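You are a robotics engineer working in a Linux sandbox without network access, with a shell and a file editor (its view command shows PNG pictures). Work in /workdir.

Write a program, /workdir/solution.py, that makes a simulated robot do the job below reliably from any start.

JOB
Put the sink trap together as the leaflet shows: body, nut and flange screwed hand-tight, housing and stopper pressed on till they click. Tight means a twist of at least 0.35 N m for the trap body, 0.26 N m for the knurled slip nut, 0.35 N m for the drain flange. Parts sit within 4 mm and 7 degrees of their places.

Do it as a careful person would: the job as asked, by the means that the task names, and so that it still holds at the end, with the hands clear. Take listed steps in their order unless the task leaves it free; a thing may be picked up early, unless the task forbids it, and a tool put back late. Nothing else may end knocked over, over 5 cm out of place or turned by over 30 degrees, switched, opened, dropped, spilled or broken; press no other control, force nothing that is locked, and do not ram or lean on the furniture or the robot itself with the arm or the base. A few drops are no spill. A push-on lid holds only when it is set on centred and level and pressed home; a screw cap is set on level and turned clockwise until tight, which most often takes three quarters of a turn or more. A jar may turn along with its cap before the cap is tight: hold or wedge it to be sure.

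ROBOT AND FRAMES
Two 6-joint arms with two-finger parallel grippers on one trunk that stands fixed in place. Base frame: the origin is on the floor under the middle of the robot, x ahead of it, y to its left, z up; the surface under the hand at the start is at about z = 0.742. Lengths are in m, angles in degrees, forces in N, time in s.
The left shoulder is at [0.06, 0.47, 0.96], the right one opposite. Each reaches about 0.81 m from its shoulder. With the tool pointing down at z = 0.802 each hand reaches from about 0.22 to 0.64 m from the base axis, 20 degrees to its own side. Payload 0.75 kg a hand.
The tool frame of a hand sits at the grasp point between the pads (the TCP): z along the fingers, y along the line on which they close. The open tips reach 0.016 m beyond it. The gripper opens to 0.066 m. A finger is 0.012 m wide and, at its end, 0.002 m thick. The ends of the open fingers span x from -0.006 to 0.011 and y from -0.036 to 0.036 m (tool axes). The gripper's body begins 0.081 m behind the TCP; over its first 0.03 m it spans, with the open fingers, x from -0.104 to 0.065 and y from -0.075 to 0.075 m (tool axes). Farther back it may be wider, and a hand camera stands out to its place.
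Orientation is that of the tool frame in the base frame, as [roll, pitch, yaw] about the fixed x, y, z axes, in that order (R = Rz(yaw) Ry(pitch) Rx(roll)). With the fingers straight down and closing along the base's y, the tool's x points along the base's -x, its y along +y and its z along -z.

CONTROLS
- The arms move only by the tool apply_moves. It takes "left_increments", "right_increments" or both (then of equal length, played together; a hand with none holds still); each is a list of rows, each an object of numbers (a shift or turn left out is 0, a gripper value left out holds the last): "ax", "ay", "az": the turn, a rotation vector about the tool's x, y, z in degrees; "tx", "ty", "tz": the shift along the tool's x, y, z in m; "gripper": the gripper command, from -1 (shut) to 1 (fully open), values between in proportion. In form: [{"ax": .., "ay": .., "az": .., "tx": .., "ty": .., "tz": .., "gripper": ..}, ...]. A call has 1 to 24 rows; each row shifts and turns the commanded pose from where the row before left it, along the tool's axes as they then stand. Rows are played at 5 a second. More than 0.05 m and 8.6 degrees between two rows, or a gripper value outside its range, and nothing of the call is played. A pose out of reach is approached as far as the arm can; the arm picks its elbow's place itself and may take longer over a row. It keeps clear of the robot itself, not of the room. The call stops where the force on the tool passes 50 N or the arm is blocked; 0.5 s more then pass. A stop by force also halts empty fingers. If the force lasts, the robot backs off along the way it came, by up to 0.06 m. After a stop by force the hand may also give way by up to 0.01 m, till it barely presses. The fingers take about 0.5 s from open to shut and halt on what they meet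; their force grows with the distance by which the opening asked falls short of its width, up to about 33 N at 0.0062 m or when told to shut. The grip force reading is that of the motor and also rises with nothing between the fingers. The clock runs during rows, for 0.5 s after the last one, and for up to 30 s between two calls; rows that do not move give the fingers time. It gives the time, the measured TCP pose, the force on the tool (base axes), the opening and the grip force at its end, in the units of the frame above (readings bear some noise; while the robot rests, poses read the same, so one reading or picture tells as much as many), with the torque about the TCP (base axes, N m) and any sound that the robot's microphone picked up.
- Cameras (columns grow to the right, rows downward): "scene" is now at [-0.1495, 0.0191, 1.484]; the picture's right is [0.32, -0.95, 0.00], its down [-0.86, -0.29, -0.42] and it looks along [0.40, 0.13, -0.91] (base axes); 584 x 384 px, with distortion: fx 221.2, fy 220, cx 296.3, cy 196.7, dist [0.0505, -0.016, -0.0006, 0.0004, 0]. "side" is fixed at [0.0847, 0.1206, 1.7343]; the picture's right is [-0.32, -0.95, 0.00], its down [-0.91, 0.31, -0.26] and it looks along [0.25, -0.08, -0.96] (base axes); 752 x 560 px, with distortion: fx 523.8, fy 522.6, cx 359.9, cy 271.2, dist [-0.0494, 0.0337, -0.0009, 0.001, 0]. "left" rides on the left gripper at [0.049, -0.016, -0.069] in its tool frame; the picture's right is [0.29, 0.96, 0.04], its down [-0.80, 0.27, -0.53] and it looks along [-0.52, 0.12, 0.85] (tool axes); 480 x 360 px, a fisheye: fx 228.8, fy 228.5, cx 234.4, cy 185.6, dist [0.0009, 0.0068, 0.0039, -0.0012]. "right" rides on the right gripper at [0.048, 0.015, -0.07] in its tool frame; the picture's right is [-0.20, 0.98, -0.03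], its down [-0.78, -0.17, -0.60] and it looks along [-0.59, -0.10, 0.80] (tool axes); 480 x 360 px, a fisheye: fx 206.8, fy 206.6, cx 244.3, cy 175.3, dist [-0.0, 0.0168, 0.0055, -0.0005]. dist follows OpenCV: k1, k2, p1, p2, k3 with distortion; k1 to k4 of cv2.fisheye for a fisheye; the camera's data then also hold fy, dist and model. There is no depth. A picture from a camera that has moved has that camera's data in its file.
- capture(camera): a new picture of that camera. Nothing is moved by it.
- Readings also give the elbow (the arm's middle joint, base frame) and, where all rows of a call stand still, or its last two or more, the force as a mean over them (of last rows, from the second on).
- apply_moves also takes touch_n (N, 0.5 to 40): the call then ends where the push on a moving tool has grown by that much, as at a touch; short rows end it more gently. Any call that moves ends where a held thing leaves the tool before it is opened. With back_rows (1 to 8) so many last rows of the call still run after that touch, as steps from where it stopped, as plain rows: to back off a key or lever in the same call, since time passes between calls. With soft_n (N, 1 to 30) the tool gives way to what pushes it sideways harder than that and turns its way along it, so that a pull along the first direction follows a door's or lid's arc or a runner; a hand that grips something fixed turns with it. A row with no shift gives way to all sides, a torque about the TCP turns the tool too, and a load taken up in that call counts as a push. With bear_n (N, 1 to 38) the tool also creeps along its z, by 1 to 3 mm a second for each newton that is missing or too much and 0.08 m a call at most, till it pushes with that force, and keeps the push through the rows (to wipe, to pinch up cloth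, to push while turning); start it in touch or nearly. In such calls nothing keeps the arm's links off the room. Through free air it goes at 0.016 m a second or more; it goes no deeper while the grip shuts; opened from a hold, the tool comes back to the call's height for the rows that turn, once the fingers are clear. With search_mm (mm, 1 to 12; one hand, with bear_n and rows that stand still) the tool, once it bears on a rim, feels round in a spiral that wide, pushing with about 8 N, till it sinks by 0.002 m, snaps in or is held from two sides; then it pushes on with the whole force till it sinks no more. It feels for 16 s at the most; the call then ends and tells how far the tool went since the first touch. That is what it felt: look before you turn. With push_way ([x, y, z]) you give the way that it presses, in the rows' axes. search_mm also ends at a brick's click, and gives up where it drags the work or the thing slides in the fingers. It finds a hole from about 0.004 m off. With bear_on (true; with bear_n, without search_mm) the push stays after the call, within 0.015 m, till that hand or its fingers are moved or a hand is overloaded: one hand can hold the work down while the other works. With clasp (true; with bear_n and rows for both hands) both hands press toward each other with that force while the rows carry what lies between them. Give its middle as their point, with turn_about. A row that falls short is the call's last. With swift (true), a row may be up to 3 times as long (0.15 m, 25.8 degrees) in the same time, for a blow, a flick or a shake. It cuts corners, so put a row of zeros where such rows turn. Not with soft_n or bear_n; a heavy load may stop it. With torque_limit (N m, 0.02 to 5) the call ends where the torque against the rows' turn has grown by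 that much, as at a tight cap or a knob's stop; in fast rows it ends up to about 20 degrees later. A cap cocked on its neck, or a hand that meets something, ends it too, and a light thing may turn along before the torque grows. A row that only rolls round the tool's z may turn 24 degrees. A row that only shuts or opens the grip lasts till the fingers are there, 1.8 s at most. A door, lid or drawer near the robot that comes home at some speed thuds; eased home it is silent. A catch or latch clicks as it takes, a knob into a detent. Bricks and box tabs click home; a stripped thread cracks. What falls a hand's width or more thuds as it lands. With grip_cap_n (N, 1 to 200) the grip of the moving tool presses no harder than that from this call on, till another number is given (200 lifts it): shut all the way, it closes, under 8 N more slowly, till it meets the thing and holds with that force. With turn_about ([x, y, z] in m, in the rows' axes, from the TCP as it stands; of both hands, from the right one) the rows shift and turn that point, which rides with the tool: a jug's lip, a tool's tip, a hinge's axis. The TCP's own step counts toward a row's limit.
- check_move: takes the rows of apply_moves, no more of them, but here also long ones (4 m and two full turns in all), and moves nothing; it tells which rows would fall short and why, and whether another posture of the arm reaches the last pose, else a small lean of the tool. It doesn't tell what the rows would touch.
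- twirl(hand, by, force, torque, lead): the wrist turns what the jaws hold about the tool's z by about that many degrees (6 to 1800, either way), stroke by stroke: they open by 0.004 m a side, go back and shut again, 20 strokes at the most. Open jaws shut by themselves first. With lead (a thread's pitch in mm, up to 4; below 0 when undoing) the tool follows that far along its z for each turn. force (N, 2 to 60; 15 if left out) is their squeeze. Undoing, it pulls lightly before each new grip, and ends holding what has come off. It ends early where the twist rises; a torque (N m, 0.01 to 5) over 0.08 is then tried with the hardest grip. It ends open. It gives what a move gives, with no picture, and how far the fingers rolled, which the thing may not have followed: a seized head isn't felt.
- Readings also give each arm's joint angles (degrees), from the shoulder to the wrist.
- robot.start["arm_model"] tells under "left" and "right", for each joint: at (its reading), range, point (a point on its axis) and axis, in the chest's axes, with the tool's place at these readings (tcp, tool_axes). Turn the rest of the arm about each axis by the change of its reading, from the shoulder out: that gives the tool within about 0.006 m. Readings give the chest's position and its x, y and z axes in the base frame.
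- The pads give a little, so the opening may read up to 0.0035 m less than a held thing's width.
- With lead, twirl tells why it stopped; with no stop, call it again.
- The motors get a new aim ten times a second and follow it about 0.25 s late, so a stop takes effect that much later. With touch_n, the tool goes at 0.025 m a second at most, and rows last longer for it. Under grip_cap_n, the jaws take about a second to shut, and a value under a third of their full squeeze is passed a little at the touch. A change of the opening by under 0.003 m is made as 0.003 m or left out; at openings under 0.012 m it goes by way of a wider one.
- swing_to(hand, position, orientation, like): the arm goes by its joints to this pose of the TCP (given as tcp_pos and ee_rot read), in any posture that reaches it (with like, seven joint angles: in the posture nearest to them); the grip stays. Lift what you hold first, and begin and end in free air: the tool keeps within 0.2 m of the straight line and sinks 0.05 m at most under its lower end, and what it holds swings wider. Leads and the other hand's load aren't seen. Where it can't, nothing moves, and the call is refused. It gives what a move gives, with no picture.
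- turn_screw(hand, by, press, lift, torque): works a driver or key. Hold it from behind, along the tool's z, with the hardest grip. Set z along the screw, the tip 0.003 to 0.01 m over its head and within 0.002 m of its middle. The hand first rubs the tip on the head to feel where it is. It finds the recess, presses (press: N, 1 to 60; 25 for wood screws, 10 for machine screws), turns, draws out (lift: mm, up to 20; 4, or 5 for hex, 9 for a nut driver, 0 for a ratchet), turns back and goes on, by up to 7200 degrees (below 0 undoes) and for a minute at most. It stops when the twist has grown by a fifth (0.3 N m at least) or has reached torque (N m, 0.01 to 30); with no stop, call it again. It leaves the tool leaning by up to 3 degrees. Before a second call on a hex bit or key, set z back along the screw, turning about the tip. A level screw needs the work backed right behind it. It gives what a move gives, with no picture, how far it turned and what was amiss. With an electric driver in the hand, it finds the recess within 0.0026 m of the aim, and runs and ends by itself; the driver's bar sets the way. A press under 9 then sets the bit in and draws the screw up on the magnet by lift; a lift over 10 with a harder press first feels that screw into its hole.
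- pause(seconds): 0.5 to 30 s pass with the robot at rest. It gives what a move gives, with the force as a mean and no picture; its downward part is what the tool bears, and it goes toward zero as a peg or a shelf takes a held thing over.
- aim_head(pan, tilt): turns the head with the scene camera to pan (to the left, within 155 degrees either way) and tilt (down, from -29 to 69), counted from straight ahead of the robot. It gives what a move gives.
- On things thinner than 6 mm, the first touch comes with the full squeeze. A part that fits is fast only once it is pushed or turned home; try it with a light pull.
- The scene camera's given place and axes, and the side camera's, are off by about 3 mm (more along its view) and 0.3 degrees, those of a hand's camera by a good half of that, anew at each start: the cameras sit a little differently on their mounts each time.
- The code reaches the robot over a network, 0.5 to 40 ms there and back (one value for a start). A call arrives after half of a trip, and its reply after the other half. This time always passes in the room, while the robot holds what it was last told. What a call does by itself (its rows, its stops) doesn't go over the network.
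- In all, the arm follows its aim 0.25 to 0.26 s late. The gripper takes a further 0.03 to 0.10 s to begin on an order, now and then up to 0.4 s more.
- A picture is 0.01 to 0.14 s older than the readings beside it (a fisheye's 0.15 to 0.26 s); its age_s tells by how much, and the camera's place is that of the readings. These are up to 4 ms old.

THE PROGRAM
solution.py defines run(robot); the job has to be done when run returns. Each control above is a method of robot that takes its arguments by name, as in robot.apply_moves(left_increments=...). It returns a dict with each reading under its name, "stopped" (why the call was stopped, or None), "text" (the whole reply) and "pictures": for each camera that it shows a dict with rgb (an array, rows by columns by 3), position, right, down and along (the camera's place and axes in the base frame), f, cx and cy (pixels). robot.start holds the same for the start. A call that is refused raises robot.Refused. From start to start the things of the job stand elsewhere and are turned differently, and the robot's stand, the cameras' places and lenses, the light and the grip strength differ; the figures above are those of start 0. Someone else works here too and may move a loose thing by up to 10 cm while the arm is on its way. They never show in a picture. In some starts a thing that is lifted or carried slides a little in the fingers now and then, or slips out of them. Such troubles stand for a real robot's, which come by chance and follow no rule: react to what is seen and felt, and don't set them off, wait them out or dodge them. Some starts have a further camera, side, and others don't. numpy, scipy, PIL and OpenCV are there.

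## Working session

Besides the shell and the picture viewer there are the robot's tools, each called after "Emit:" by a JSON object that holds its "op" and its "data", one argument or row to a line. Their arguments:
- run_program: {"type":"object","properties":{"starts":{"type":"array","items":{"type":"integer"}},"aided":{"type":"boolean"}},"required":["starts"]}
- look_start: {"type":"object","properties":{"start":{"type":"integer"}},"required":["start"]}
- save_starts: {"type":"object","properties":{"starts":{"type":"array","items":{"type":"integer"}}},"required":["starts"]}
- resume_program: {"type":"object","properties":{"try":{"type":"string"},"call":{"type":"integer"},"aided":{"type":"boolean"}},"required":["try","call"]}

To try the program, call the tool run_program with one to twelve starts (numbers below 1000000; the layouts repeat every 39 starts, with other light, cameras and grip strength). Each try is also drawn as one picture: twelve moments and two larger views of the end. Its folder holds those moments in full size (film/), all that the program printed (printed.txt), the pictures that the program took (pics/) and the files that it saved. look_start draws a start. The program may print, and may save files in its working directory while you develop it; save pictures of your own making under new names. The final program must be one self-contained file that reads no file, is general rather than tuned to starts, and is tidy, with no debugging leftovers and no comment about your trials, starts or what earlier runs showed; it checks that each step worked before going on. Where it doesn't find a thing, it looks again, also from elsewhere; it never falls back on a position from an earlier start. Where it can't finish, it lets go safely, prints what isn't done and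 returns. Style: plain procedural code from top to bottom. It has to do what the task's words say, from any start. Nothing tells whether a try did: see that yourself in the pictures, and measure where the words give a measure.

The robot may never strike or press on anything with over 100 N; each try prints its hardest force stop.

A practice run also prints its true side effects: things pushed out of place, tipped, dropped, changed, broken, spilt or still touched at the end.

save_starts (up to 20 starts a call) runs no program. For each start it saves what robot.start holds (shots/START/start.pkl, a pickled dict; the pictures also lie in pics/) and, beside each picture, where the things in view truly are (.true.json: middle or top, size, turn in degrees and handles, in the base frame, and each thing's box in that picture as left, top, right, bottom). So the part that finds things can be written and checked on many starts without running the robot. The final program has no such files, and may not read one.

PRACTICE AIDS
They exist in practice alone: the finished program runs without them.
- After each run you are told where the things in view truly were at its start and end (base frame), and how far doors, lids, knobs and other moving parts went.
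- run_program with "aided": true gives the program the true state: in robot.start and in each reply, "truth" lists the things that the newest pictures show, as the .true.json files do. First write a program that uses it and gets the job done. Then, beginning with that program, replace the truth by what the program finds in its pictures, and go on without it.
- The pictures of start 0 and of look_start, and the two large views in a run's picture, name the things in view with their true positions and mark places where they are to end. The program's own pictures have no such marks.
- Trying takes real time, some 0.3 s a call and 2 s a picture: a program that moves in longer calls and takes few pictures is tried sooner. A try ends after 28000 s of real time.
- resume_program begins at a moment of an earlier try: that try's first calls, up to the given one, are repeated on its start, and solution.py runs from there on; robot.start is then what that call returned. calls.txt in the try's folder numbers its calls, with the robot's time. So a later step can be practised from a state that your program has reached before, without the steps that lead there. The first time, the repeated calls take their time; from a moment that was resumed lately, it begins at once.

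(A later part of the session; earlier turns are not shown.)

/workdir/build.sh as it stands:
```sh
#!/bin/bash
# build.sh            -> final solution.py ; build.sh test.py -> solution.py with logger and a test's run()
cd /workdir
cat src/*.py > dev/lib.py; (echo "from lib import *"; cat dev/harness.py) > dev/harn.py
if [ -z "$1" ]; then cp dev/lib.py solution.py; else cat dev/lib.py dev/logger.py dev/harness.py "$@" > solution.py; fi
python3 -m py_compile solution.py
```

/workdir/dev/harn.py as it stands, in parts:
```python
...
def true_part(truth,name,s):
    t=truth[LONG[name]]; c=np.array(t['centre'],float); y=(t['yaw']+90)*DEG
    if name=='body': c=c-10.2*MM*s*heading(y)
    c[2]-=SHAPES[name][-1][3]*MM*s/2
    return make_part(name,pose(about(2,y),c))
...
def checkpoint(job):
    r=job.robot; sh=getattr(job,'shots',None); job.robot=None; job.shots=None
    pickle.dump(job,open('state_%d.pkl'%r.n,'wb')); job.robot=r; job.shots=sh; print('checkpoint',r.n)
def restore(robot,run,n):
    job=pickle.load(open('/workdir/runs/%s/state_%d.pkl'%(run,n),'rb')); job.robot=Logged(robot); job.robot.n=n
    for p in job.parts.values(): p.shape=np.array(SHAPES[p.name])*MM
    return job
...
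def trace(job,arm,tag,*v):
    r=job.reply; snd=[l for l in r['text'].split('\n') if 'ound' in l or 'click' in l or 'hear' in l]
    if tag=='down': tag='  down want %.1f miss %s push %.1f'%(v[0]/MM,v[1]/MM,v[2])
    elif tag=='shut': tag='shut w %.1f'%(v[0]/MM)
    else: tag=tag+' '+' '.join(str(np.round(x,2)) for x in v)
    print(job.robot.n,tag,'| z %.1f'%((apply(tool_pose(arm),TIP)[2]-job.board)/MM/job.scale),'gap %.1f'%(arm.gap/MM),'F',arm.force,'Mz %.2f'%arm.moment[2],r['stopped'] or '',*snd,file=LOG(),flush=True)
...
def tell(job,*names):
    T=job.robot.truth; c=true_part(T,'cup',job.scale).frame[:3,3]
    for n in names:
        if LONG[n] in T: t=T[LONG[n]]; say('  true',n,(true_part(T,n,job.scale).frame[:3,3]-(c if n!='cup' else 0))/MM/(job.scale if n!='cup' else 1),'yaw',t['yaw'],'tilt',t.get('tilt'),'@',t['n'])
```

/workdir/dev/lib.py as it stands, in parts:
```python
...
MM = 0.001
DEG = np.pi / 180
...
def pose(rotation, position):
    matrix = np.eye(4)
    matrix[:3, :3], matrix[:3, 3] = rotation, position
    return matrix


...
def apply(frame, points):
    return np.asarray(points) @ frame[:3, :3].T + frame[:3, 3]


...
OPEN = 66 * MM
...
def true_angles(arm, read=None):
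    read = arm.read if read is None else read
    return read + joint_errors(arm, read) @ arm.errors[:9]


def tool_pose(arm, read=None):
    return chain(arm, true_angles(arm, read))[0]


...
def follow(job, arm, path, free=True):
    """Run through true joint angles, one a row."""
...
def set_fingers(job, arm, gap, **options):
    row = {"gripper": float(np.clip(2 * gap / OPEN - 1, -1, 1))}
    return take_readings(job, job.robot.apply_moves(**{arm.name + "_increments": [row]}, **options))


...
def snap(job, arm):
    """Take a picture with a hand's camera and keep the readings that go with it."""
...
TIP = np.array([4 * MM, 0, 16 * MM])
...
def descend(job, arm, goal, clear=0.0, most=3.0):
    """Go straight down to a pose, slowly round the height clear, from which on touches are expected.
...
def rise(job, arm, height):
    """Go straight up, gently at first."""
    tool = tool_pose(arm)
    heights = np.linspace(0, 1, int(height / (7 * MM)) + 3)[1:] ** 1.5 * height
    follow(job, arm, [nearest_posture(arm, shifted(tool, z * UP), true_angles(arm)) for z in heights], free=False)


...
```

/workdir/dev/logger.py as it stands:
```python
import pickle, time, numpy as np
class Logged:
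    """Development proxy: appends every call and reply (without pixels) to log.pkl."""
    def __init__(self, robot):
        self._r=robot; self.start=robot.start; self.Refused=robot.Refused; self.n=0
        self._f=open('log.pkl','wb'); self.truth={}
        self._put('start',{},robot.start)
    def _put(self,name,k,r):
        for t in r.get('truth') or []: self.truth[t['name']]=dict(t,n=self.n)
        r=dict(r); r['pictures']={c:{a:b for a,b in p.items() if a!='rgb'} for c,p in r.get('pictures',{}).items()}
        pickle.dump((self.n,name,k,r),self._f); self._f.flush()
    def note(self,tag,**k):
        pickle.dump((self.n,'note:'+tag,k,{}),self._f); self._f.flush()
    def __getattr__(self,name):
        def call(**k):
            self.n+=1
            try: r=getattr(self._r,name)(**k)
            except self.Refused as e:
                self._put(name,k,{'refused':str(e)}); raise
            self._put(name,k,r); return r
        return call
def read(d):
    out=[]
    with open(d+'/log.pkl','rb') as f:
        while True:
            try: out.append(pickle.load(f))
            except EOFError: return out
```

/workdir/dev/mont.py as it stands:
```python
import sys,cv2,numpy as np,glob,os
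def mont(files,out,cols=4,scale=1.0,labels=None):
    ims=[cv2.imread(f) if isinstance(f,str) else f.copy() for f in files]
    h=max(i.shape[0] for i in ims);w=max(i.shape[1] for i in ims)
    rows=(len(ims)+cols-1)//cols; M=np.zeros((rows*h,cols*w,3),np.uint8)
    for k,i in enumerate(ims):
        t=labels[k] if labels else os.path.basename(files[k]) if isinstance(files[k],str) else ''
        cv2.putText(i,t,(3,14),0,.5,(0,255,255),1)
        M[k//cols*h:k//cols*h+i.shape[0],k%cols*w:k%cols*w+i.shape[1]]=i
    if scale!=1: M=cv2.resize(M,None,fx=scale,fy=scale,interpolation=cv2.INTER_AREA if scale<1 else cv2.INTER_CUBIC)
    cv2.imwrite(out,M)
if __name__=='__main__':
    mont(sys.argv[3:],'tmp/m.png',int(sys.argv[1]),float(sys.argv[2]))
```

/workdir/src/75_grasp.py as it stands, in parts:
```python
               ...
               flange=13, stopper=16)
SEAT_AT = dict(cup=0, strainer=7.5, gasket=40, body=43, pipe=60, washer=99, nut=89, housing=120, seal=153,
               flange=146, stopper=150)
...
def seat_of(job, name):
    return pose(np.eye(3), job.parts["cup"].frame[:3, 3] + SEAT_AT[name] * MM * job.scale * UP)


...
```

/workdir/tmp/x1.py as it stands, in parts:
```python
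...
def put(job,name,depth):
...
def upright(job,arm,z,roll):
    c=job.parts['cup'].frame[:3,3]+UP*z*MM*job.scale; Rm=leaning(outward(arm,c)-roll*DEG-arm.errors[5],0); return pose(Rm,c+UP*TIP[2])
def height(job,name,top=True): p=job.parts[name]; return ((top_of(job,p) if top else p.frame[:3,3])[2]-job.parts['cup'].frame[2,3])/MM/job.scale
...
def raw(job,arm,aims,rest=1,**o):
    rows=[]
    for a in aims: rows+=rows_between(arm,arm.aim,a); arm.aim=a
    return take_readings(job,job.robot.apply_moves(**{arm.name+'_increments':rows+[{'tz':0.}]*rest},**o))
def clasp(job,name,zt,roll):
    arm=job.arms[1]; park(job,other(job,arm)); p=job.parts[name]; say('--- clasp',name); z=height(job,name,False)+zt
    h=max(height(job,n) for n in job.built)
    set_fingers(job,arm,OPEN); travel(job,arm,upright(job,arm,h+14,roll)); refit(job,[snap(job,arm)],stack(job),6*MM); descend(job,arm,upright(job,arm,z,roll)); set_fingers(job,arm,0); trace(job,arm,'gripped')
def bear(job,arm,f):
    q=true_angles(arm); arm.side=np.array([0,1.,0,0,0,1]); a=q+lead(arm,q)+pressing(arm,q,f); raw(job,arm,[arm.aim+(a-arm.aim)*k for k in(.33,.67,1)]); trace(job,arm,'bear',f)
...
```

```bash
cd /workdir && cat dev/off.py dev/looks.py tmp/p2.py; ls runs runs/026_start2 | head -80; grep -v ' down ' runs/026_start2/trace.txt | tail -30
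```

```text
"""Offline helpers: load a run's log and pictures as the program had them."""
import sys,glob,pickle,json,time
sys.path.insert(0,'/workdir/dev')
from harn import *
from logger import read
from mont import mont
np.set_printoptions(precision=2,suppress=True,linewidth=220,sign=' ',floatmode='fixed')
def rundir(k):
    if isinstance(k,str) and "_" in k: return "/workdir/runs/%03d_start%s"%(int(k.split("_")[0]),k.split("_")[1])
    return glob.glob(f'/workdir/runs/{int(k):03d}_*')[0]
def load(k,job=None,limit=10**9):
    d=rundir(k); L=read(d); s=L[0][3]
    files=sorted((f for f in glob.glob(d+'/pics/*.png') if '/000_' not in f),key=lambda f:int(f.split('/')[-1].split('_')[0]))
    ncap=sum(x[1]=='capture' for x in L); files=files[len(files)-ncap:]
    if job is None: job=Record(arms=[make_arm(s,h) for h in('left','right')],truth={})
    shots=[];i=0; job.notes=[]
    for n,name,kw,r in L:
        if name.startswith('note:'): job.notes.append((n,name[5:],kw,len(shots)))
        for t in r.get('truth') or []: job.truth.setdefault(t['name'],t)
        if 'left_tcp_pos' in r: take_readings(job,r)
        if name=='capture':
            c=kw['camera']; f=files[i]; i+=1; assert f.endswith(c+'.png')
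            if c not in('left','right'): continue
            if len(shots)>=limit: break
            r['pictures'][c]['rgb']=cv2.imread(f)[...,::-1]
            job.robot=Record(capture=lambda camera:r)
            sh=snap(job,job.arms[c=='right']); sh.n=n; sh.file=f; sh.truth={t['name']:t for t in r.get('truth') or []}; shots.append(sh)
    return job,shots
def crop(shot,c,half=.04,px=400,up=UP):
    """Pinhole view centred on point c; returns the picture and a projector."""
    C=camera_pose(shot); e=C[:3,3]; z=unit(c-e); x=unit(np.cross(z,up)); y=np.cross(z,x); d=length(c-e)
    g=(np.arange(px)-(px-1)/2)*2*half/px; a,b=np.meshgrid(g,g)
    uv=project(shot,c+a[...,None]*x+b[...,None]*y).astype('f4')
    im=cv2.remap(np.ascontiguousarray(shot.rgb[...,::-1]),uv,None,cv2.INTER_CUBIC)
    def pr(P):
        v=P-e; return np.stack([v@x,v@y],-1)/(v@z)[...,None]*d*px/2/half+(px-1)/2
    return im,pr
def loadcal(k):
    job,shots=load(k); e,reads,r=pickle.load(open(f'/workdir/tmp/cal_{k}.pkl','rb'))
    for a,x in zip(job.arms,e): a.errors=x
    for s,x in zip(shots,reads): s.reads[s.arm.name]=x
    job.cal=r; job.scale=SCALES[int(k.split('_')[1])]
    return job,shots
def overlay(job,shot,parts,half=.04,px=300,others=(),c=None):
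    F=place_of(parts[0],shot); c=apply(F,UP*parts[0].shape[-1,3]*job.scale*.6) if c is None else c
    im,pr=crop(shot,c,half,px,up=np.array([.01,0,1]))
    for p in parts:
        e=edges_near(job,shot,p,[*parts,*others]); w,_=likeness(e,.6)
        for u,k in zip(pr(e.points),w): cv2.circle(im,np.round(u*16).astype(int).tolist(),14,(0,255,0) if k>.3 else (255,0,255),-1,cv2.LINE_AA,4)
    return im
def views(shots,p,n=8):
    c=p.frame[:3,3]+UP*p.shape[-1,3]
    v=[s for s in shots if sample(clear_view(s),project(s,c[None]))[0]>0]
    return sorted(v,key=lambda s:length(camera_pose(s)[:3,3]-c))[:n]
"""looks.py RUN [first last]: overlay of every noted fit"""
from off import *
def replay(k):
    d=rundir(k); L=read(d); st=glob.glob(d+'/state_*.pkl') or glob.glob('/workdir/runs/*_'+d.split('_')[-1]+'/state_*.pkl')
    job=pickle.load(open(st[0],'rb')); job.truth={}
    job,shots=load(k,job)
    for n,tag,kw,i in job.notes:
        if tag!='look': continue
        for a,e in zip(job.arms,kw['errors']): a.errors=e
        job.scale=kw['scale']
        for nm,(F,h) in kw['parts'].items():
            job.parts[nm]=p=make_part(nm,F); p.hand=h and job.arms[h=='right']
        for k in range(kw.get('count',2 if kw['label'] in('target','held') else 1),0,-1): yield job,shots[i-k],kw,n
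if __name__=='__main__':
    a,b=(int(sys.argv[2]),int(sys.argv[3])) if len(sys.argv)>2 else (0,1e9); ims=[];lab=[]
    for job,sh,kw,n in replay(sys.argv[1]):
        if a<=n<=b: ims.append(overlay(job,sh,[job.parts[x] for x in kw['fit']],.055,320,list(job.parts.values()))); lab.append('%d %s'%(n,kw['label']))
    mont(ims,'/workdir/tmp/m.png',5,1,lab)
from off import *
for n,name,k,r in read(rundir(sys.argv[1])):
    if str(n) in sys.argv[2:] and 'text' in r: print(n,r['text'],'\n',r['stopped'],[k for k in r if 'left' not in k and 'right' not in k])
runs:
003_start15
004_start0
005_start1
006_start1
007_start1
008_start0
008_start15
008_start2
008_start3
008_start5
008_start8
009_start2
010_start2
011_start2
012_start2
013_start2
014_start2
015_start2
016_start2
017_start2
018_start2
019_start2
020_start2
021_start2
022_start2
023_start2
024_start2
025_start2
026_start2

runs/026_start2:
calls.txt
film
film.png
log.pkl
pics
printed.txt
solution.py
state_442.pkl
state_479.pkl
state_538.pkl
state_587.pkl
trace.txt
  true cup [ 420.00 -127.00  751.57] yaw 179.0 tilt 0 @ 479
  true washer [ 0.00 -0.95 98.83] yaw -48.0 tilt 0 @ 479
--- sweep washer
486 fit washer x6  score 0.27 moved [-0.60  0.57  0.13] tilt [ 1.79 -7.96] z 135.7
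  true cup [ 420.00 -127.00  751.57] yaw 179.0 tilt 0 @ 509
  true washer [ 0.00 -0.95 98.83] yaw -48.0 tilt 0 @ 509
  true cup [ 420.00 -127.00  751.57] yaw 179.0 tilt 0 @ 532
  true washer [-0.95 -0.95 98.83] yaw -48.0 tilt 0 @ 532
538 fit pipe x5  score 0.32 moved [ 0.13  0.04 -0.02] tilt [-0.00 -0.00] z 66.1
538 fit washer x1  score 0.00 moved [ 0.00  0.00 -8.40] tilt [ 0.00 -0.00] z 89.0
  seen washer [-0.12 -0.04 89.06]
  true cup [ 420.00 -127.00  751.57] yaw 179.0 tilt 0 @ 538
  true washer [ 0.00 -0.95 98.83] yaw -48.0 tilt 0 @ 538
===== nut
grasp right 40.0 45.0 315.0 3.43312637439953
541 fit nut x1  score 0.45 moved [-0.26  0.50  0.12] tilt [ 0.02  0.01] z -0.8
551 shut w 52.3 | z 5.7 gap 51.2 F [-2.58 -2.15  1.14] Mz 0.00 
553 fit nut x1 held score 0.54 moved [ 0.24  0.18  0.67] tilt [-0.15 -0.23] z 24.0
557 fit washer x6  score 0.35 moved [-0.05  0.33  0.03] tilt [-0.00  0.00] z 89.0
557 fit nut x1 held score 0.55 moved [ 0.27  0.21 -0.23] tilt [ 6.99  7.19] z 160.8
557 fit pipe x1  score 0.42 moved [-0.11 -0.01  0.05] tilt [-0.00 -0.00] z 66.1
559 fit nut x1 held score 0.39 moved [ 0.14  0.36  0.14] tilt [-0.57 -0.80] z 162.8
sank 46.5
  true cup [ 419.00 -128.00  751.57] yaw 178.0 tilt 0 @ 579
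  true nut [  0.00   0.00  97.57] yaw -53.0 tilt 0 @ 579
587 fit washer x6  score 0.33 moved [-0.27 -1.59  0.09] tilt [-0.00  0.00] z 89.1
587 fit nut x1  score 0.40 moved [-1.29 -0.23 -0.42] tilt [ 1.10 -0.74] z 96.6
  seen nut [-0.57 -0.57 96.60]
  true cup [ 419.00 -129.00  751.57] yaw 178.0 tilt 0 @ 587
  true nut [  0.00   0.00  96.62] yaw -53.0 tilt 0 @ 587
```

View /workdir/start0/pics/000_side.png

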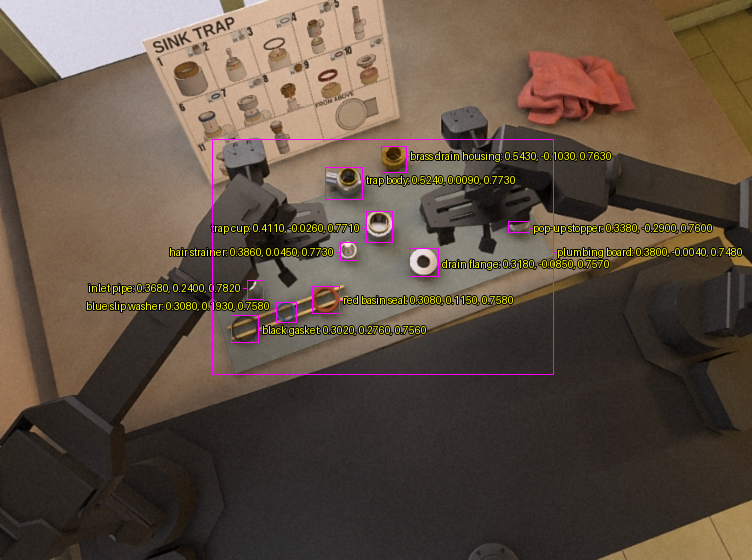

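```bash
cd /workdir && python3 - <<'E'
import re
s=open('src/75_grasp.py').read()
s=s.replace("strainer=7.5, gasket=40, body=43, pipe=60, washer=99, nut=89","strainer=7.7, gasket=39.7, body=42.6, pipe=67.2, washer=98.8, nut=89")
open('src/75_grasp.py','w').write(s)
E
cat > tmp/e14.py <<'E'
def fix(job,name,z=None):
    SEAT_AT[name]=height(job,name,False) if z is None else z; job.parts[name].frame=seat_of(job,name)
def truez(job,name):
    T=job.robot.truth; return (true_part(T,name,job.scale).frame[2,3]-true_part(T,'cup',job.scale).frame[2,3])/MM/job.scale
def resync(job):
    job.parts['cup'].frame=pose(np.eye(3),np.r_[true_part(job.robot.truth,'cup',job.scale).frame[:2,3]+job.off[:2],job.board])
    for n in job.built[1:]: job.parts[n].frame=seat_of(job,n)
def screw(job,name,zt,names,press=8,strokes=5,lim=.45):
    R=job.arms[1]; clasp(job,name,zt,-160)
    for s in range(strokes):
        bear(job,R,press)
        for k in range(11):
            raw(job,R,[R.aim+np.eye(6)[5]*29*DEG],1); trace(job,R,'roll',R.read[5]/DEG,(R.aim-R.read)[5]/DEG)
            if k%4==2 or abs(R.moment[2])>.08: snap(job,R); tell(job,*names)
            if abs(R.moment[2])>.1 and press<28: press=28; bear(job,R,press)
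            if abs(R.moment[2])>lim: break
        done=abs(R.moment[2])>lim
        bear(job,R,0); set_fingers(job,R,OPEN); trace(job,R,'open')
        if done: break
        q=true_angles(R); follow(job,R,[np.r_[q[:5],a] for a in np.linspace(q[5],-160*DEG,41)[1:]],False); set_fingers(job,R,0); trace(job,R,'gripped')
    snap(job,R); tell(job,*names); fix(job,name,truez(job,name)); resync(job); rise(job,R,(max(height(job,n) for n in job.built)-SEAT_AT[name]-zt+18)*MM); checkpoint(job)
def run(robot):
    job=restore(robot,'026_start2',587); L,R=job.arms; raw(job,R,[]); snap(job,R); tell(job,'cup','body','nut')
    SEAT_AT['nut']=96.8; resync(job)
    screw(job,'nut',3,('cup','nut','pipe','washer'))
    put(job,'housing',25); tell(job,'pipe')
E
./build.sh tmp/x1.py tmp/e14.py
```

```text
(no output)
```

Emit:
{"op": "resume_program", "data": {
  "try": "026_start2",
  "call": 587,
  "aided": true
}}

```text
start 2: the program ran to its end; ended at 943 s after 157 calls; force stops 0; side effects: none; picture: runs/027_start2/film.png
truly, at the start (base frame, m): trap cup middle [0.419, -0.024, 0.779], turned -100.0 degrees; hair strainer middle [0.484, -0.032, 0.781], turned 93.0 degrees; black gasket middle [0.4, 0.291, 0.76], turned -69.0 degrees; inlet pipe middle [0.552, 0.211, 0.791], turned -22.0 degrees; blue slip washer middle [0.393, 0.201, 0.762], turned 109.0 degrees; red basin seal middle [0.385, 0.122, 0.762], turned -94.0 degrees; trap body middle [0.345, -0.085, 0.781], turned -104.0 degrees; knurled slip nut middle [0.561, 0.022, 0.761], turned 38.0 degrees; brass drain housing middle [0.553, -0.133, 0.772], turned 160.0 degrees; drain flange middle [0.487, -0.179, 0.762], turned -21.0 degrees; pop-up stopper middle [0.271, -0.243, 0.76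], turned -157.0 degrees; plumbing board middle [0.442, -0.003, 0.752], turned -94.0 degrees; sink trap leaflet middle [0.754, -0.028, 0.878], turned -91.0 degrees
truly, at the end (base frame, m): trap cup middle [0.459, -0.097, 0.78], turned -14.0 degrees; black gasket middle [0.463, -0.082, 0.78], turned 166.0 degrees; inlet pipe middle [0.483, 0.002, 0.776], turned 163.0 degrees; blue slip washer middle [0.478, -0.019, 0.777], turned 168.0 degrees; red basin seal middle [0.385, 0.121, 0.762], turned -94.0 degrees; trap body middle [0.46, -0.049, 0.782], turned 171.0 degrees; knurled slip nut middle [0.477, -0.021, 0.779], turned 159.0 degrees; brass drain housing middle [0.368, -0.174, 0.772], turned 147.0 degrees; drain flange middle [0.49, -0.18, 0.762], turned -25.0 degrees; pop-up stopper middle [0.271, -0.243, 0.76], turned -157.0 degrees; plumbing board middle [0.442, -0.003, 0.752], turned -94.0 degrees; sink trap leaflet middle [0.754, -0.028, 0.878], turned -91.0 degrees
checkpoint 702
checkpoint 744
```

```bash
cd /workdir && cat runs/027_start2/trace.txt | cut -c1-170
```

```text
  true cup [ 419.00 -129.00  751.57] yaw 178.0 tilt 0 @ 589
  true body [-0.42  0.38 42.55] yaw -76.0 tilt 0 @ 589
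  true nut [  0.00   0.00  96.62] yaw -53.0 tilt 0 @ 589
--- clasp nut
593 fit nut x7  score 0.30 moved [-0.41  0.94 -0.03] tilt [-0.00 -0.00] z 96.8
595   down want 6.0 miss [  1.38   0.15  10.61] push 0.0 | z 109.8 gap 66.0 F [ 0.90 -0.20  1.30] Mz -0.01 
596   down want 4.2 miss [ 0.07 -0.26  6.70] push 0.0 | z 106.1 gap 66.0 F [ 0.00  0.60  1.40] Mz 0.01 
597   down want 2.7 miss [ 0.06 -0.70  3.81] push 0.0 | z 103.4 gap 66.0 F [ 0.10  0.40  2.30] Mz -0.01 
598   down want 2.0 miss [-0.26 -0.41  1.20] push 0.0 | z 100.9 gap 66.0 F [-0.60  0.00  2.00] Mz -0.01 
599   down want 1.2 miss [-0.46  0.06 -0.79] push 0.0 | z 99.0 gap 66.0 F [-0.60 -0.80  1.00] Mz -0.03 
600 gripped  | z 98.8 gap 50.1 F [-1.54 -1.46  1.37] Mz -0.02 
601 bear 8 | z 98.7 gap 50.1 F [-2.10 -1.50 14.20] Mz 0.00 
602 roll -130.89 1.04 | z 98.5 gap 50.1 F [  0.70   0.30  15.80] Mz 0.06 
603 roll -101.88 1.04 | z 98.4 gap 50.1 F [-1.90 -1.00 14.80] Mz 0.03 
604 roll -72.9 1.05 | z 98.2 gap 50.1 F [  1.10   1.20  16.20] Mz 0.00 
  true cup [ 419.00 -128.00  751.57] yaw 178.0 tilt 0 @ 605
  true nut [ 0.00 -0.95 96.62] yaw -140.0 tilt 0 @ 605
  true pipe [ 0.00 -0.95 67.17] yaw 15.0 tilt 0 @ 605
  true washer [-0.95 -0.95 98.83] yaw -48.0 tilt 0 @ 605
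606 roll -43.88 1.04 | z 98.1 gap 50.1 F [ 0.10 -0.30 15.30] Mz 0.05 
607 roll -14.8 0.96 | z 98.0 gap 50.1 F [-0.80 -1.20 14.60] Mz 0.03 
608 roll 14.63 0.53 | z 98.0 gap 50.1 F [ 0.00 -1.80 12.60] Mz -0.02 
609 roll 43.3 0.86 | z 97.9 gap 50.1 F [ 0.20 -0.90 12.80] Mz 0.01 
  true cup [ 419.00 -128.00  751.57] yaw 177.0 tilt 1 @ 610
  true nut [-0.95  0.00 95.67] yaw 104.0 tilt 1 @ 610
  true pipe [-0.95  0.00 67.17] yaw 14.0 tilt 1 @ 610
  true washer [-0.95  0.00 98.83] yaw -49.0 tilt 1 @ 610
611 roll 72.33 0.83 | z 97.7 gap 50.1 F [-2.10 -0.70 12.80] Mz 0.02 
612 roll 101.24 0.92 | z 97.5 gap 50.1 F [-1.60 -1.70 12.90] Mz 0.01 
613 roll 130.24 0.92 | z 96.8 gap 50.1 F [  1.40   2.20  13.90] Mz 0.02 
614 roll 159.24 0.92 | z 96.6 gap 50.1 F [  1.80   1.10  12.50] Mz 0.04 
  true cup [ 418.00 -129.00  751.57] yaw 176.0 tilt 0 @ 615
  true nut [  0.00   0.95  95.67] yaw -12.0 tilt 0 @ 615
  true pipe [  0.00   0.00  67.17] yaw 13.0 tilt 0 @ 615
  true washer [  0.00   0.00  98.83] yaw -50.0 tilt 0 @ 615
616 bear 0 | z 96.7 gap 50.1 F [ 0.50 -0.40  3.60] Mz -0.02 
617 open  | z 96.7 gap 66.0 F [ 0.63  0.54  2.16] Mz 0.01 
620 gripped  | z 93.8 gap 51.0 F [ 0.61  0.78  0.36] Mz 0.00 
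621 bear 8 | z 93.7 gap 51.0 F [-1.30 -1.70 15.00] Mz -0.02 
622 roll -135.88 0.94 | z 93.7 gap 51.0 F [-3.80 -2.30 15.70] Mz 0.01 
623 roll -106.96 1.02 | z 93.5 gap 51.0 F [-1.30 -1.30 14.50] Mz 0.02 
624 roll -77.91 0.97 | z 93.4 gap 51.0 F [-1.80 -2.90 14.70] Mz 0.03 
  true cup [ 419.00 -129.00  751.57] yaw 176.0 tilt 0 @ 625
  true nut [  0.00   0.95  94.73] yaw -99.0 tilt 0 @ 625
  true pipe [-0.95  0.00 67.17] yaw 13.0 tilt 0 @ 625
  true washer [-0.95  0.00 98.83] yaw -50.0 tilt 0 @ 625
626 roll -49.08 1.14 | z 92.9 gap 51.0 F [  1.60   1.90  16.20] Mz 0.00 
627 roll -19.99 1.05 | z 92.6 gap 51.0 F [-0.70 -0.70 12.70] Mz 0.04 
628 roll 9.29 0.77 | z 92.4 gap 50.8 F [-1.80 -0.90 13.70] Mz 0.03 
629 roll 38.05 1.01 | z 92.1 gap 50.8 F [-2.20 -1.60 11.70] Mz 0.04 
  true cup [ 419.00 -129.00  751.57] yaw 176.0 tilt 0 @ 630
  true nut [  0.00   0.95  93.78] yaw 144.0 tilt 0 @ 630
  true pipe [-0.95  0.00 67.17] yaw 12.0 tilt 0 @ 630
  true washer [-0.95  0.00 98.83] yaw -50.0 tilt 0 @ 630
631 roll 66.6 1.47 | z 91.7 gap 50.8 F [-0.10 -0.50 13.10] Mz 0.03 
632 roll 96.02 1.04 | z 91.4 gap 50.8 F [  1.80   2.20  13.50] Mz 0.00 
633 roll 124.74 1.32 | z 91.2 gap 50.7 F [  2.80   2.60  14.50] Mz 0.02 
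634 roll 153.65 1.41 | z 90.9 gap 50.7 F [  1.40   0.20  11.60] Mz 0.05 
  true cup [ 418.00 -129.00  751.57] yaw 175.0 tilt 0 @ 635
  true nut [  0.00   0.00  93.78] yaw 28.0 tilt 0 @ 635
  true pipe [  0.00   0.00  67.17] yaw 12.0 tilt 0 @ 635
  true washer [  0.00   0.00  98.83] yaw -51.0 tilt 0 @ 635
636 bear 0 | z 90.9 gap 50.7 F [-2.10 -1.80  7.50] Mz 0.02 
637 open  | z 90.4 gap 65.7 F [-1.54 -1.05  2.22] Mz 0.00 
640 gripped  | z 88.9 gap 51.3 F [-0.62 -0.35  1.18] Mz -0.02 
641 bear 8 | z 88.7 gap 51.3 F [-1.60 -1.30 15.10] Mz -0.05 
642 roll -135.86 0.97 | z 88.5 gap 51.3 F [  0.10   0.20  12.80] Mz 0.02 
643 roll -106.88 1.0 | z 88.3 gap 51.3 F [-0.60  0.70 12.10] Mz 0.02 
644 roll -77.89 1.0 | z 88.2 gap 51.3 F [  1.20   1.30  11.50] Mz 0.03 
  true cup [ 418.00 -129.00  751.57] yaw 175.0 tilt 0 @ 645
  true nut [  0.00   0.00  92.83] yaw -59.0 tilt 0 @ 645
  true pipe [  0.00   0.00  67.17] yaw 11.0 tilt 0 @ 645
  true washer [ 0.00 -0.95 98.83] yaw -51.0 tilt 0 @ 645
646 roll -48.99 1.11 | z 88.0 gap 51.3 F [-0.50  0.60 13.80] Mz 0.04 
647 roll -19.87 0.98 | z 87.7 gap 51.3 F [  0.10   0.20  13.30] Mz 0.00 
648 roll 8.91 1.2 | z 87.6 gap 51.3 F [ 0.80 -0.70 11.20] Mz 0.02 
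649 roll 38.11 1.01 | z 87.5 gap 51.3 F [ 0.60 -0.20 12.50] Mz 0.00 
  true cup [ 417.00 -130.00  751.57] yaw 171.0 tilt 1 @ 650
  true nut [-0.95  1.90 92.83] yaw -175.0 tilt 1 @ 650
  true pipe [-0.95  0.95 67.17] yaw 8.0 tilt 1 @ 650
  true washer [-0.95  0.95 98.83] yaw -55.0 tilt 1 @ 650
651 roll 67.01 1.1 | z 87.2 gap 51.3 F [ 1.50  2.00  9.90] Mz -0.04 
652 roll 95.63 1.49 | z 87.0 gap 51.3 F [  1.30   0.40  14.40] Mz 0.03 
653 roll 124.8 1.32 | z 86.7 gap 51.3 F [-2.00 -1.20 12.20] Mz 0.05 
654 roll 153.85 1.27 | z 86.1 gap 51.3 F [-2.20 -2.00 15.40] Mz 0.06 
  true cup [ 416.00 -130.00  751.57] yaw 168.0 tilt 1 @ 655
  true nut [  0.95   0.95  91.88] yaw 70.0 tilt 1 @ 655
  true pipe [  0.95   0.95  67.17] yaw 4.0 tilt 1 @ 655
  true washer [  0.95   0.95  98.83] yaw -58.0 tilt 1 @ 655
656 bear 0 | z 86.1 gap 51.3 F [-2.90 -1.80  3.60] Mz -0.05 
657 open  | z 84.8 gap 66.0 F [-2.11 -2.12  1.46] Mz 0.00 
660 gripped  | z 94.6 gap 0.0 F [-1.83 -0.44 12.80] Mz 0.01 
661 bear 8 | z 93.6 gap 0.0 F [-3.50  0.90 13.60] Mz 0.06 
662 roll -135.8 0.86 | z 80.6 gap 0.0 F [-0.60 -0.80  0.70] Mz 0.03 
663 roll -106.91 0.98 | z 80.7 gap 0.0 F [-0.50 -1.60  0.30] Mz 0.00 
664 roll -77.56 0.62 | z 80.6 gap 0.0 F [-0.90 -1.90  0.90] Mz 0.01 
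  true cup [459.00 -97.00 752.57] yaw -14.0 tilt 91 @ 665
  true nut [ 17.06  72.04  16.05] yaw 159.0 tilt 91 @ 665
  true pipe [ 22.75  93.84 -15.29] yaw 163.0 tilt 96 @ 665
  true washer [ 18.01  73.93  20.16] yaw 167.0 tilt 91 @ 665
666 roll -48.59 0.65 | z 80.5 gap 0.0 F [-2.40 -2.00  1.00] Mz 0.01 
667 roll -19.65 0.72 | z 80.3 gap 0.0 F [-1.00 -1.70  0.50] Mz -0.03 
668 roll 9.29 0.77 | z 80.2 gap 0.0 F [ 0.80 -0.30  0.90] Mz -0.01 
669 roll 37.94 1.12 | z 79.7 gap 0.0 F [-1.10 -0.20 -0.20] Mz 0.04 
  true cup [459.00 -97.00 752.57] yaw -14.0 tilt 91 @ 670
  true nut [ 17.06  72.04  16.05] yaw 159.0 tilt 91 @ 670
  true pipe [ 22.75  93.84 -15.29] yaw 163.0 tilt 96 @ 670
  true washer [ 18.01  73.93  20.16] yaw 167.0 tilt 91 @ 670
671 roll 67.35 0.72 | z 79.7 gap 0.0 F [-1.10 -1.40 -0.10] Mz -0.01 
672 roll 96.02 1.04 | z 79.5 gap 0.0 F [ 0.60  0.20  0.80] Mz 0.02 
673 roll 125.14 0.93 | z 79.5 gap 0.0 F [-0.10 -0.90  0.50] Mz 0.01 
674 roll 153.71 1.35 | z 79.4 gap 0.0 F [-0.70 -0.20  0.50] Mz 0.04 
  true cup [459.00 -97.00 752.57] yaw -14.0 tilt 91 @ 675
  true nut [ 17.06  72.04  16.05] yaw 159.0 tilt 91 @ 675
  true pipe [ 22.75  93.84 -15.29] yaw 163.0 tilt 96 @ 675
  true washer [ 18.01  73.93  20.16] yaw 167.0 tilt 91 @ 675
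676 bear 0 | z 79.3 gap 0.0 F [-1.40 -1.60  0.70] Mz 0.00 
677 open  | z 79.2 gap 66.0 F [ 0.14 -0.04  1.14] Mz -0.02 
680 gripped  | z 76.1 gap 0.0 F [-2.01 -1.40 -0.11] Mz 0.05 
681 bear 8 | z 63.7 gap 0.0 F [-1.40 -2.30  0.90] Mz 0.00 
682 roll -136.01 0.93 | z 63.1 gap 0.0 F [-0.10 -1.40  1.30] Mz -0.01 
683 roll -107.16 1.08 | z 62.8 gap 0.0 F [-2.40 -1.80  0.50] Mz 0.04 
684 roll -78.09 1.01 | z 62.9 gap 0.0 F [-3.20 -3.00  0.20] Mz 0.04 
  true cup [459.00 -97.00 752.57] yaw -14.0 tilt 91 @ 685
  true nut [ 17.06  72.04  16.05] yaw 159.0 tilt 91 @ 685
  true pipe [ 22.75  93.84 -15.29] yaw 163.0 tilt 96 @ 685
  true washer [ 18.01  73.93  20.16] yaw 167.0 tilt 91 @ 685
686 roll -48.95 0.87 | z 62.9 gap 0.0 F [-2.40 -2.60  1.00] Mz -0.01 
687 roll -20.18 1.1 | z 62.9 gap 0.0 F [-3.00 -3.20  0.90] Mz 0.04 
688 roll 9.08 0.84 | z 63.1 gap 0.0 F [-1.50 -1.20  0.70] Mz 0.00 
689 roll 37.81 1.12 | z 62.9 gap 0.0 F [-2.30 -1.90  0.90] Mz 0.02 
  true cup [459.00 -97.00 752.57] yaw -14.0 tilt 91 @ 690
  true nut [ 17.06  72.04  16.05] yaw 159.0 tilt 91 @ 690
  true pipe [ 22.75  93.84 -15.29] yaw 163.0 tilt 96 @ 690
  true washer [ 18.01  73.93  20.16] yaw 167.0 tilt 91 @ 690
691 roll 66.84 1.09 | z 62.8 gap 0.0 F [-2.40 -3.30  0.70] Mz 0.00 
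692 roll 96.0 0.92 | z 62.6 gap 0.0 F [ 0.00  0.00  1.50] Mz -0.03 
693 roll 124.9 1.03 | z 62.5 gap 0.0 F [-0.30 -0.70  0.40] Mz -0.01 
694 roll 153.93 0.99 | z 62.0 gap 0.0 F [-2.80 -3.80  0.60] Mz 0.04 
  true cup [459.00 -97.00 752.57] yaw -14.0 tilt 91 @ 695
  true nut [ 17.06  72.04  16.05] yaw 159.0 tilt 91 @ 695
  true pipe [ 22.75  93.84 -15.29] yaw 163.0 tilt 96 @ 695
  true washer [ 18.01  73.93  20.16] yaw 167.0 tilt 91 @ 695
696 bear 0 | z 61.5 gap 0.0 F [-0.50 -0.40  1.20] Mz 0.00 
697 open  | z 61.5 gap 66.0 F [-0.64 -0.37  1.30] Mz -0.02 
700 gripped  | z 58.7 gap 0.0 F [-2.20 -2.20 -0.08] Mz 0.04 
  true cup [459.00 -97.00 752.57] yaw -14.0 tilt 91 @ 701
  true nut [ 17.06  72.04  16.05] yaw 159.0 tilt 91 @ 701
  true pipe [ 22.75  93.84 -15.29] yaw 163.0 tilt 96 @ 701
  true washer [ 18.01  73.93  20.16] yaw 167.0 tilt 91 @ 701
===== housing
grasp right 29.999999999999996 90.0 45.0 2.265594674811106
706 fit housing x1  score 0.47 moved [-0.72 -1.15 -0.17] tilt [-0.00 -0.01] z -1.3
709   down want 6.0 miss [ 0.49 -0.82 10.64] push 0.0 | z 31.1 gap 66.0 F [ 0.70  0.40  1.70] Mz 0.06 
710   down want 4.3 miss [ 0.32 -0.97  5.62] push 0.0 | z 26.3 gap 66.0 F [-0.20  0.60  1.80] Mz 0.05 
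711   down want 2.2 miss [ 0.09  0.39  3.92] push 0.0 | z 24.7 gap 66.0 F [-0.30  0.00  2.20] Mz 0.08 
712   down want 2.0 miss [-0.82  0.51  1.80] push 0.0 | z 22.7 gap 66.0 F [ 0.70 -0.30  2.20] Mz 0.04 
713   down want 1.8 miss [-1.24  0.40 -0.70] push 0.0 | z 20.3 gap 66.0 F [-1.20 -0.60  1.70] Mz 0.09 
714 shut w 56.3 | z 20.2 gap 55.6 F [-4.04 -1.74  2.61] Mz -0.07 
716 fit housing x1 held score 0.40 moved [-0.99  0.67  0.37] tilt [ 0.99  0.23] z 17.2
720 fit nut x7  score 0.10 moved [-4.04 -5.69 -0.03] tilt [-0.00 -0.00] z 16.0
720 fit housing x1 held score 0.48 moved [ 0.01 -0.28  0.54] tilt [-0.26  0.00] z 151.6
720 fit pipe x1  score 0.10 moved [-0.63  0.59  0.02] tilt [-0.00 -0.00] z 67.2
722 fit housing x1 held score 0.47 moved [-0.06 -0.06  0.01] tilt [ 0.21  0.05] z 161.9
724   down want 6.0 miss [-0.38 -0.87 37.01] push 0.0 | z 174.2 gap 55.6 F [ 0.40 -1.20 -1.10] Mz -0.03 
725   down want 4.4 miss [ 0.17 -0.07 31.92] push 0.0 | z 169.4 gap 55.6 F [ 0.20  0.80  0.00] Mz -0.01 
726   down want 2.4 miss [ 0.19 -0.21 30.03] push 0.0 | z 167.6 gap 55.6 F [ 0.20 -0.30  0.60] Mz -0.01 
727   down want 2.0 miss [-0.11  0.25 28.12] push 0.0 | z 165.8 gap 55.6 F [-0.40 -1.20 -0.50] Mz -0.02 
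728   down want 2.0 miss [  0.03   0.11  26.13] push 0.0 | z 163.9 gap 55.6 F [ 0.10 -0.30 -0.30] Mz 0.01 
729   down want 2.0 miss [-0.14  0.16 24.33] push 0.0 | z 162.2 gap 55.6 F [-0.40  0.50 -0.40] Mz 0.02 
730   down want 2.0 miss [-0.67  0.03 21.44] push 0.0 | z 159.4 gap 55.6 F [-0.70 -0.80 -1.60] Mz 0.02 
731   down want 2.0 miss [-0.70  0.06 18.55] push 0.0 | z 156.7 gap 55.6 F [-0.50 -0.80 -0.20] Mz 0.01 
732   down want 3.0 miss [  0.44   0.50  16.86] push 0.0 | z 155.1 gap 55.6 F [ 0.40  0.50 -1.10] Mz 0.01 
733   down want 3.7 miss [-0.05 -0.27 14.07] push 0.0 | z 152.4 gap 55.6 F [ 0.30  0.50  0.10] Mz -0.02 
734   down want 4.8 miss [ 0.11  0.15  8.88] push 0.0 | z 147.5 gap 55.6 F [ 0.10  1.40 -0.10] Mz -0.01 
735   down want 6.0 miss [ 0.39  0.02  2.69] push 0.0 | z 141.7 gap 55.6 F [ 0.90  0.10 -0.10] Mz 0.03 
736   down want 2.7 miss [-0.19 -0.72 -0.01] push 0.0 | z 139.1 gap 55.6 F [ 0.80 -0.10 -0.30] Mz -0.01 
sank 25.0
  true cup [459.00 -97.00 752.57] yaw -14.0 tilt 91 @ 737
  true housing [ -4.74  -5.69 116.45] yaw 115.0 tilt 1 @ 737
744 fit nut x7  score 0.14 moved [ 1.44  0.07  0.01] tilt [ 0.00  0.00] z 16.0
744 fit housing x1  score 0.08 moved [ 1.68  0.40  9.72] tilt [ 1.48  0.64] z 127.7
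  seen housing [ -0.55   0.18 127.72]
  true cup [459.00 -97.00 752.57] yaw -14.0 tilt 91 @ 744
  true housing [-86.26 -72.99  -1.08] yaw 147.0 tilt 180 @ 744
  true pipe [ 22.75  93.84 -15.29] yaw 163.0 tilt 96 @ 744
```

View /workdir/runs/027_start2/film.png

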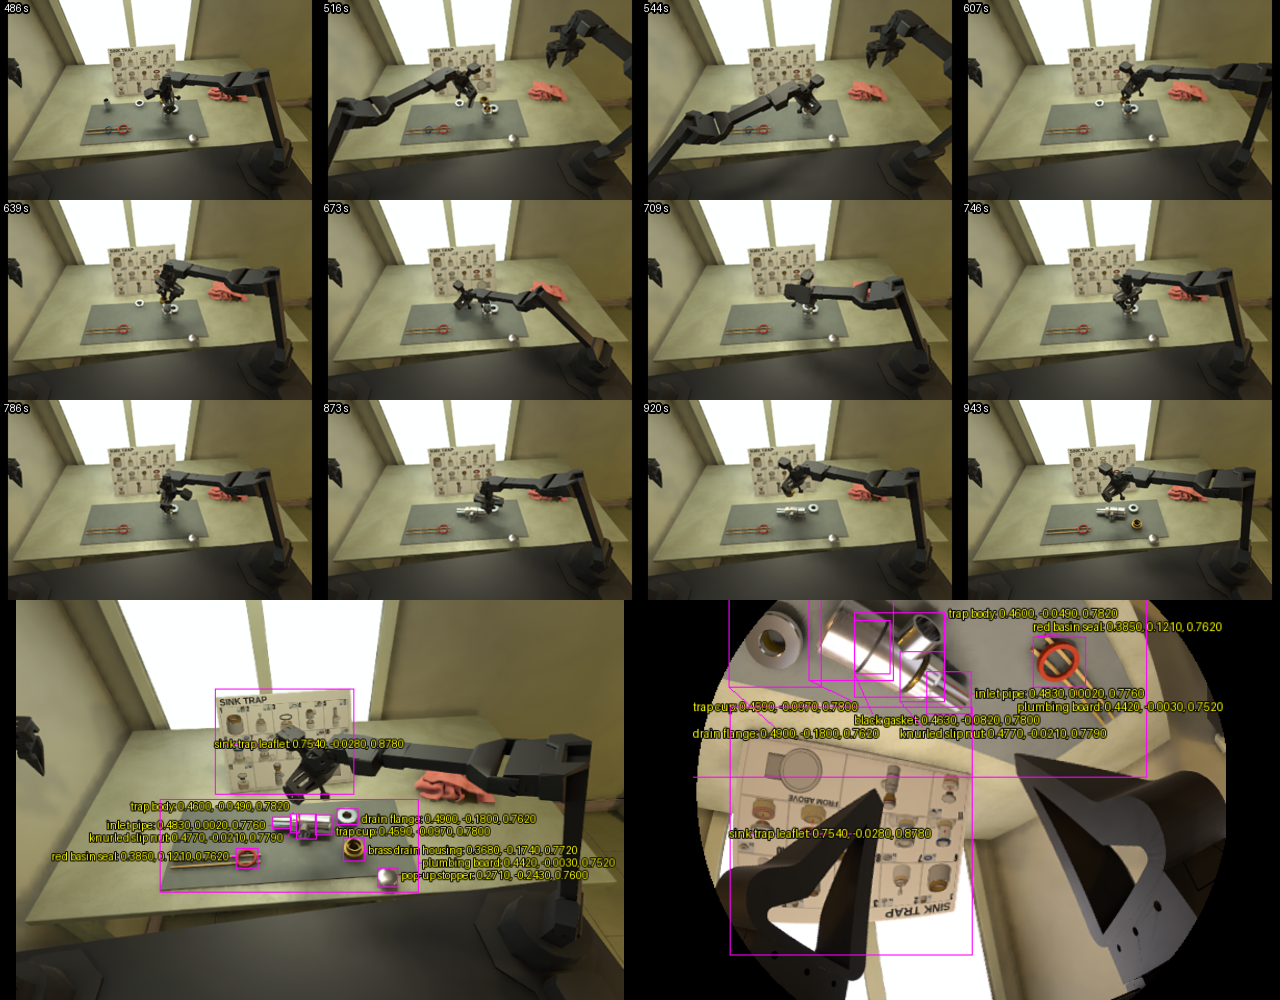

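```bash
cd /workdir && cat > tmp/x2.py <<'E'
def fix(job,name,z=None):
    SEAT_AT[name]=height(job,name,False) if z is None else z; job.parts[name].frame=seat_of(job,name)
def truez(job,name):
    T=job.robot.truth; return (true_part(T,name,job.scale).frame[2,3]-true_part(T,'cup',job.scale).frame[2,3])/MM/job.scale
def resync(job):
    job.parts['cup'].frame=pose(np.eye(3),np.r_[true_part(job.robot.truth,'cup',job.scale).frame[:2,3]+job.off[:2],job.board])
    for n in job.built[1:]: job.parts[n].frame=seat_of(job,n)
def screw(job,name,zt,names,press=8,strokes=6,lim=.45):
    R=job.arms[1]; clasp(job,name,zt,-160); tipz=lambda:(apply(tool_pose(R),TIP)[2]-job.board)/MM/job.scale
    for s in range(strokes):
        bear(job,R,press)
        for k in range(11):
            raw(job,R,[R.aim+np.eye(6)[5]*29*DEG],1); trace(job,R,'roll',R.read[5]/DEG,(R.aim-R.read)[5]/DEG)
            if k==10 or abs(R.moment[2])>.09: snap(job,R); tell(job,*names)
            if abs(R.moment[2])>.12 and press<28: press=28; bear(job,R,press)
            if abs(R.moment[2])>lim: break
        done=abs(R.moment[2])>lim
        bear(job,R,0); set_fingers(job,R,OPEN); trace(job,R,'open'); snap(job,R); tell(job,*names); fix(job,name,truez(job,name)); resync(job)
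        if done or s==strokes-1: break
        rise(job,R,10*MM); q=true_angles(R); follow(job,R,[np.r_[q[:5],a] for a in np.linspace(q[5],-160*DEG,41)[1:]],False)
        descend(job,R,upright(job,R,SEAT_AT[name]+zt,-160)); set_fingers(job,R,0); trace(job,R,'gripped')
    rise(job,R,(max(height(job,n) for n in job.built)-SEAT_AT[name]-zt+18)*MM); checkpoint(job)
E
cat > tmp/e14.py <<'E'
def run(robot):
    job=restore(robot,'026_start2',587); L,R=job.arms; raw(job,R,[]); snap(job,R); tell(job,'cup','body','nut')
    SEAT_AT['nut']=96.8; resync(job)
    screw(job,'nut',4,('cup','nut','pipe','washer'))
    put(job,'housing',25); tell(job,'pipe')
E
./build.sh tmp/x1.py tmp/x2.py tmp/e14.py
```

```text
(no output)
```

Emit:
{"op": "resume_program", "data": {
  "try": "026_start2",
  "call": 587,
  "aided": true
}}

```text
start 2: the program ran to its end; ended at 908 s after 144 calls; force stops 0; side effects: none; picture: runs/028_start2/film.png
truly, at the start (base frame, m): trap cup middle [0.419, -0.024, 0.779], turned -100.0 degrees; hair strainer middle [0.484, -0.032, 0.781], turned 93.0 degrees; black gasket middle [0.4, 0.291, 0.76], turned -69.0 degrees; inlet pipe middle [0.552, 0.211, 0.791], turned -22.0 degrees; blue slip washer middle [0.393, 0.201, 0.762], turned 109.0 degrees; red basin seal middle [0.385, 0.122, 0.762], turned -94.0 degrees; trap body middle [0.345, -0.085, 0.781], turned -104.0 degrees; knurled slip nut middle [0.561, 0.022, 0.761], turned 38.0 degrees; brass drain housing middle [0.553, -0.133, 0.772], turned 160.0 degrees; drain flange middle [0.487, -0.179, 0.762], turned -21.0 degrees; pop-up stopper middle [0.271, -0.243, 0.76], turned -157.0 degrees; plumbing board middle [0.442, -0.003, 0.752], turned -94.0 degrees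; sink trap leaflet middle [0.754, -0.028, 0.878], turned -91.0 degrees
truly, at the end (base frame, m): trap cup middle [0.433, -0.132, 0.779], turned 71.0 degrees; inlet pipe middle [0.433, -0.131, 0.862], turned -97.0 degrees; red basin seal middle [0.385, 0.122, 0.762], turned -94.0 degrees; trap body middle [0.432, -0.142, 0.826], turned 172.0 degrees; knurled slip nut middle [0.433, -0.132, 0.857], turned -158.0 degrees; brass drain housing middle [0.434, -0.131, 0.908], turned 116.0 degrees; drain flange middle [0.487, -0.179, 0.762], turned -21.0 degrees; pop-up stopper middle [0.271, -0.243, 0.76], turned -157.0 degrees; plumbing board middle [0.442, -0.003, 0.752], turned -94.0 degrees; sink trap leaflet middle [0.754, -0.028, 0.878], turned -91.0 degrees
checkpoint 690
checkpoint 731
```

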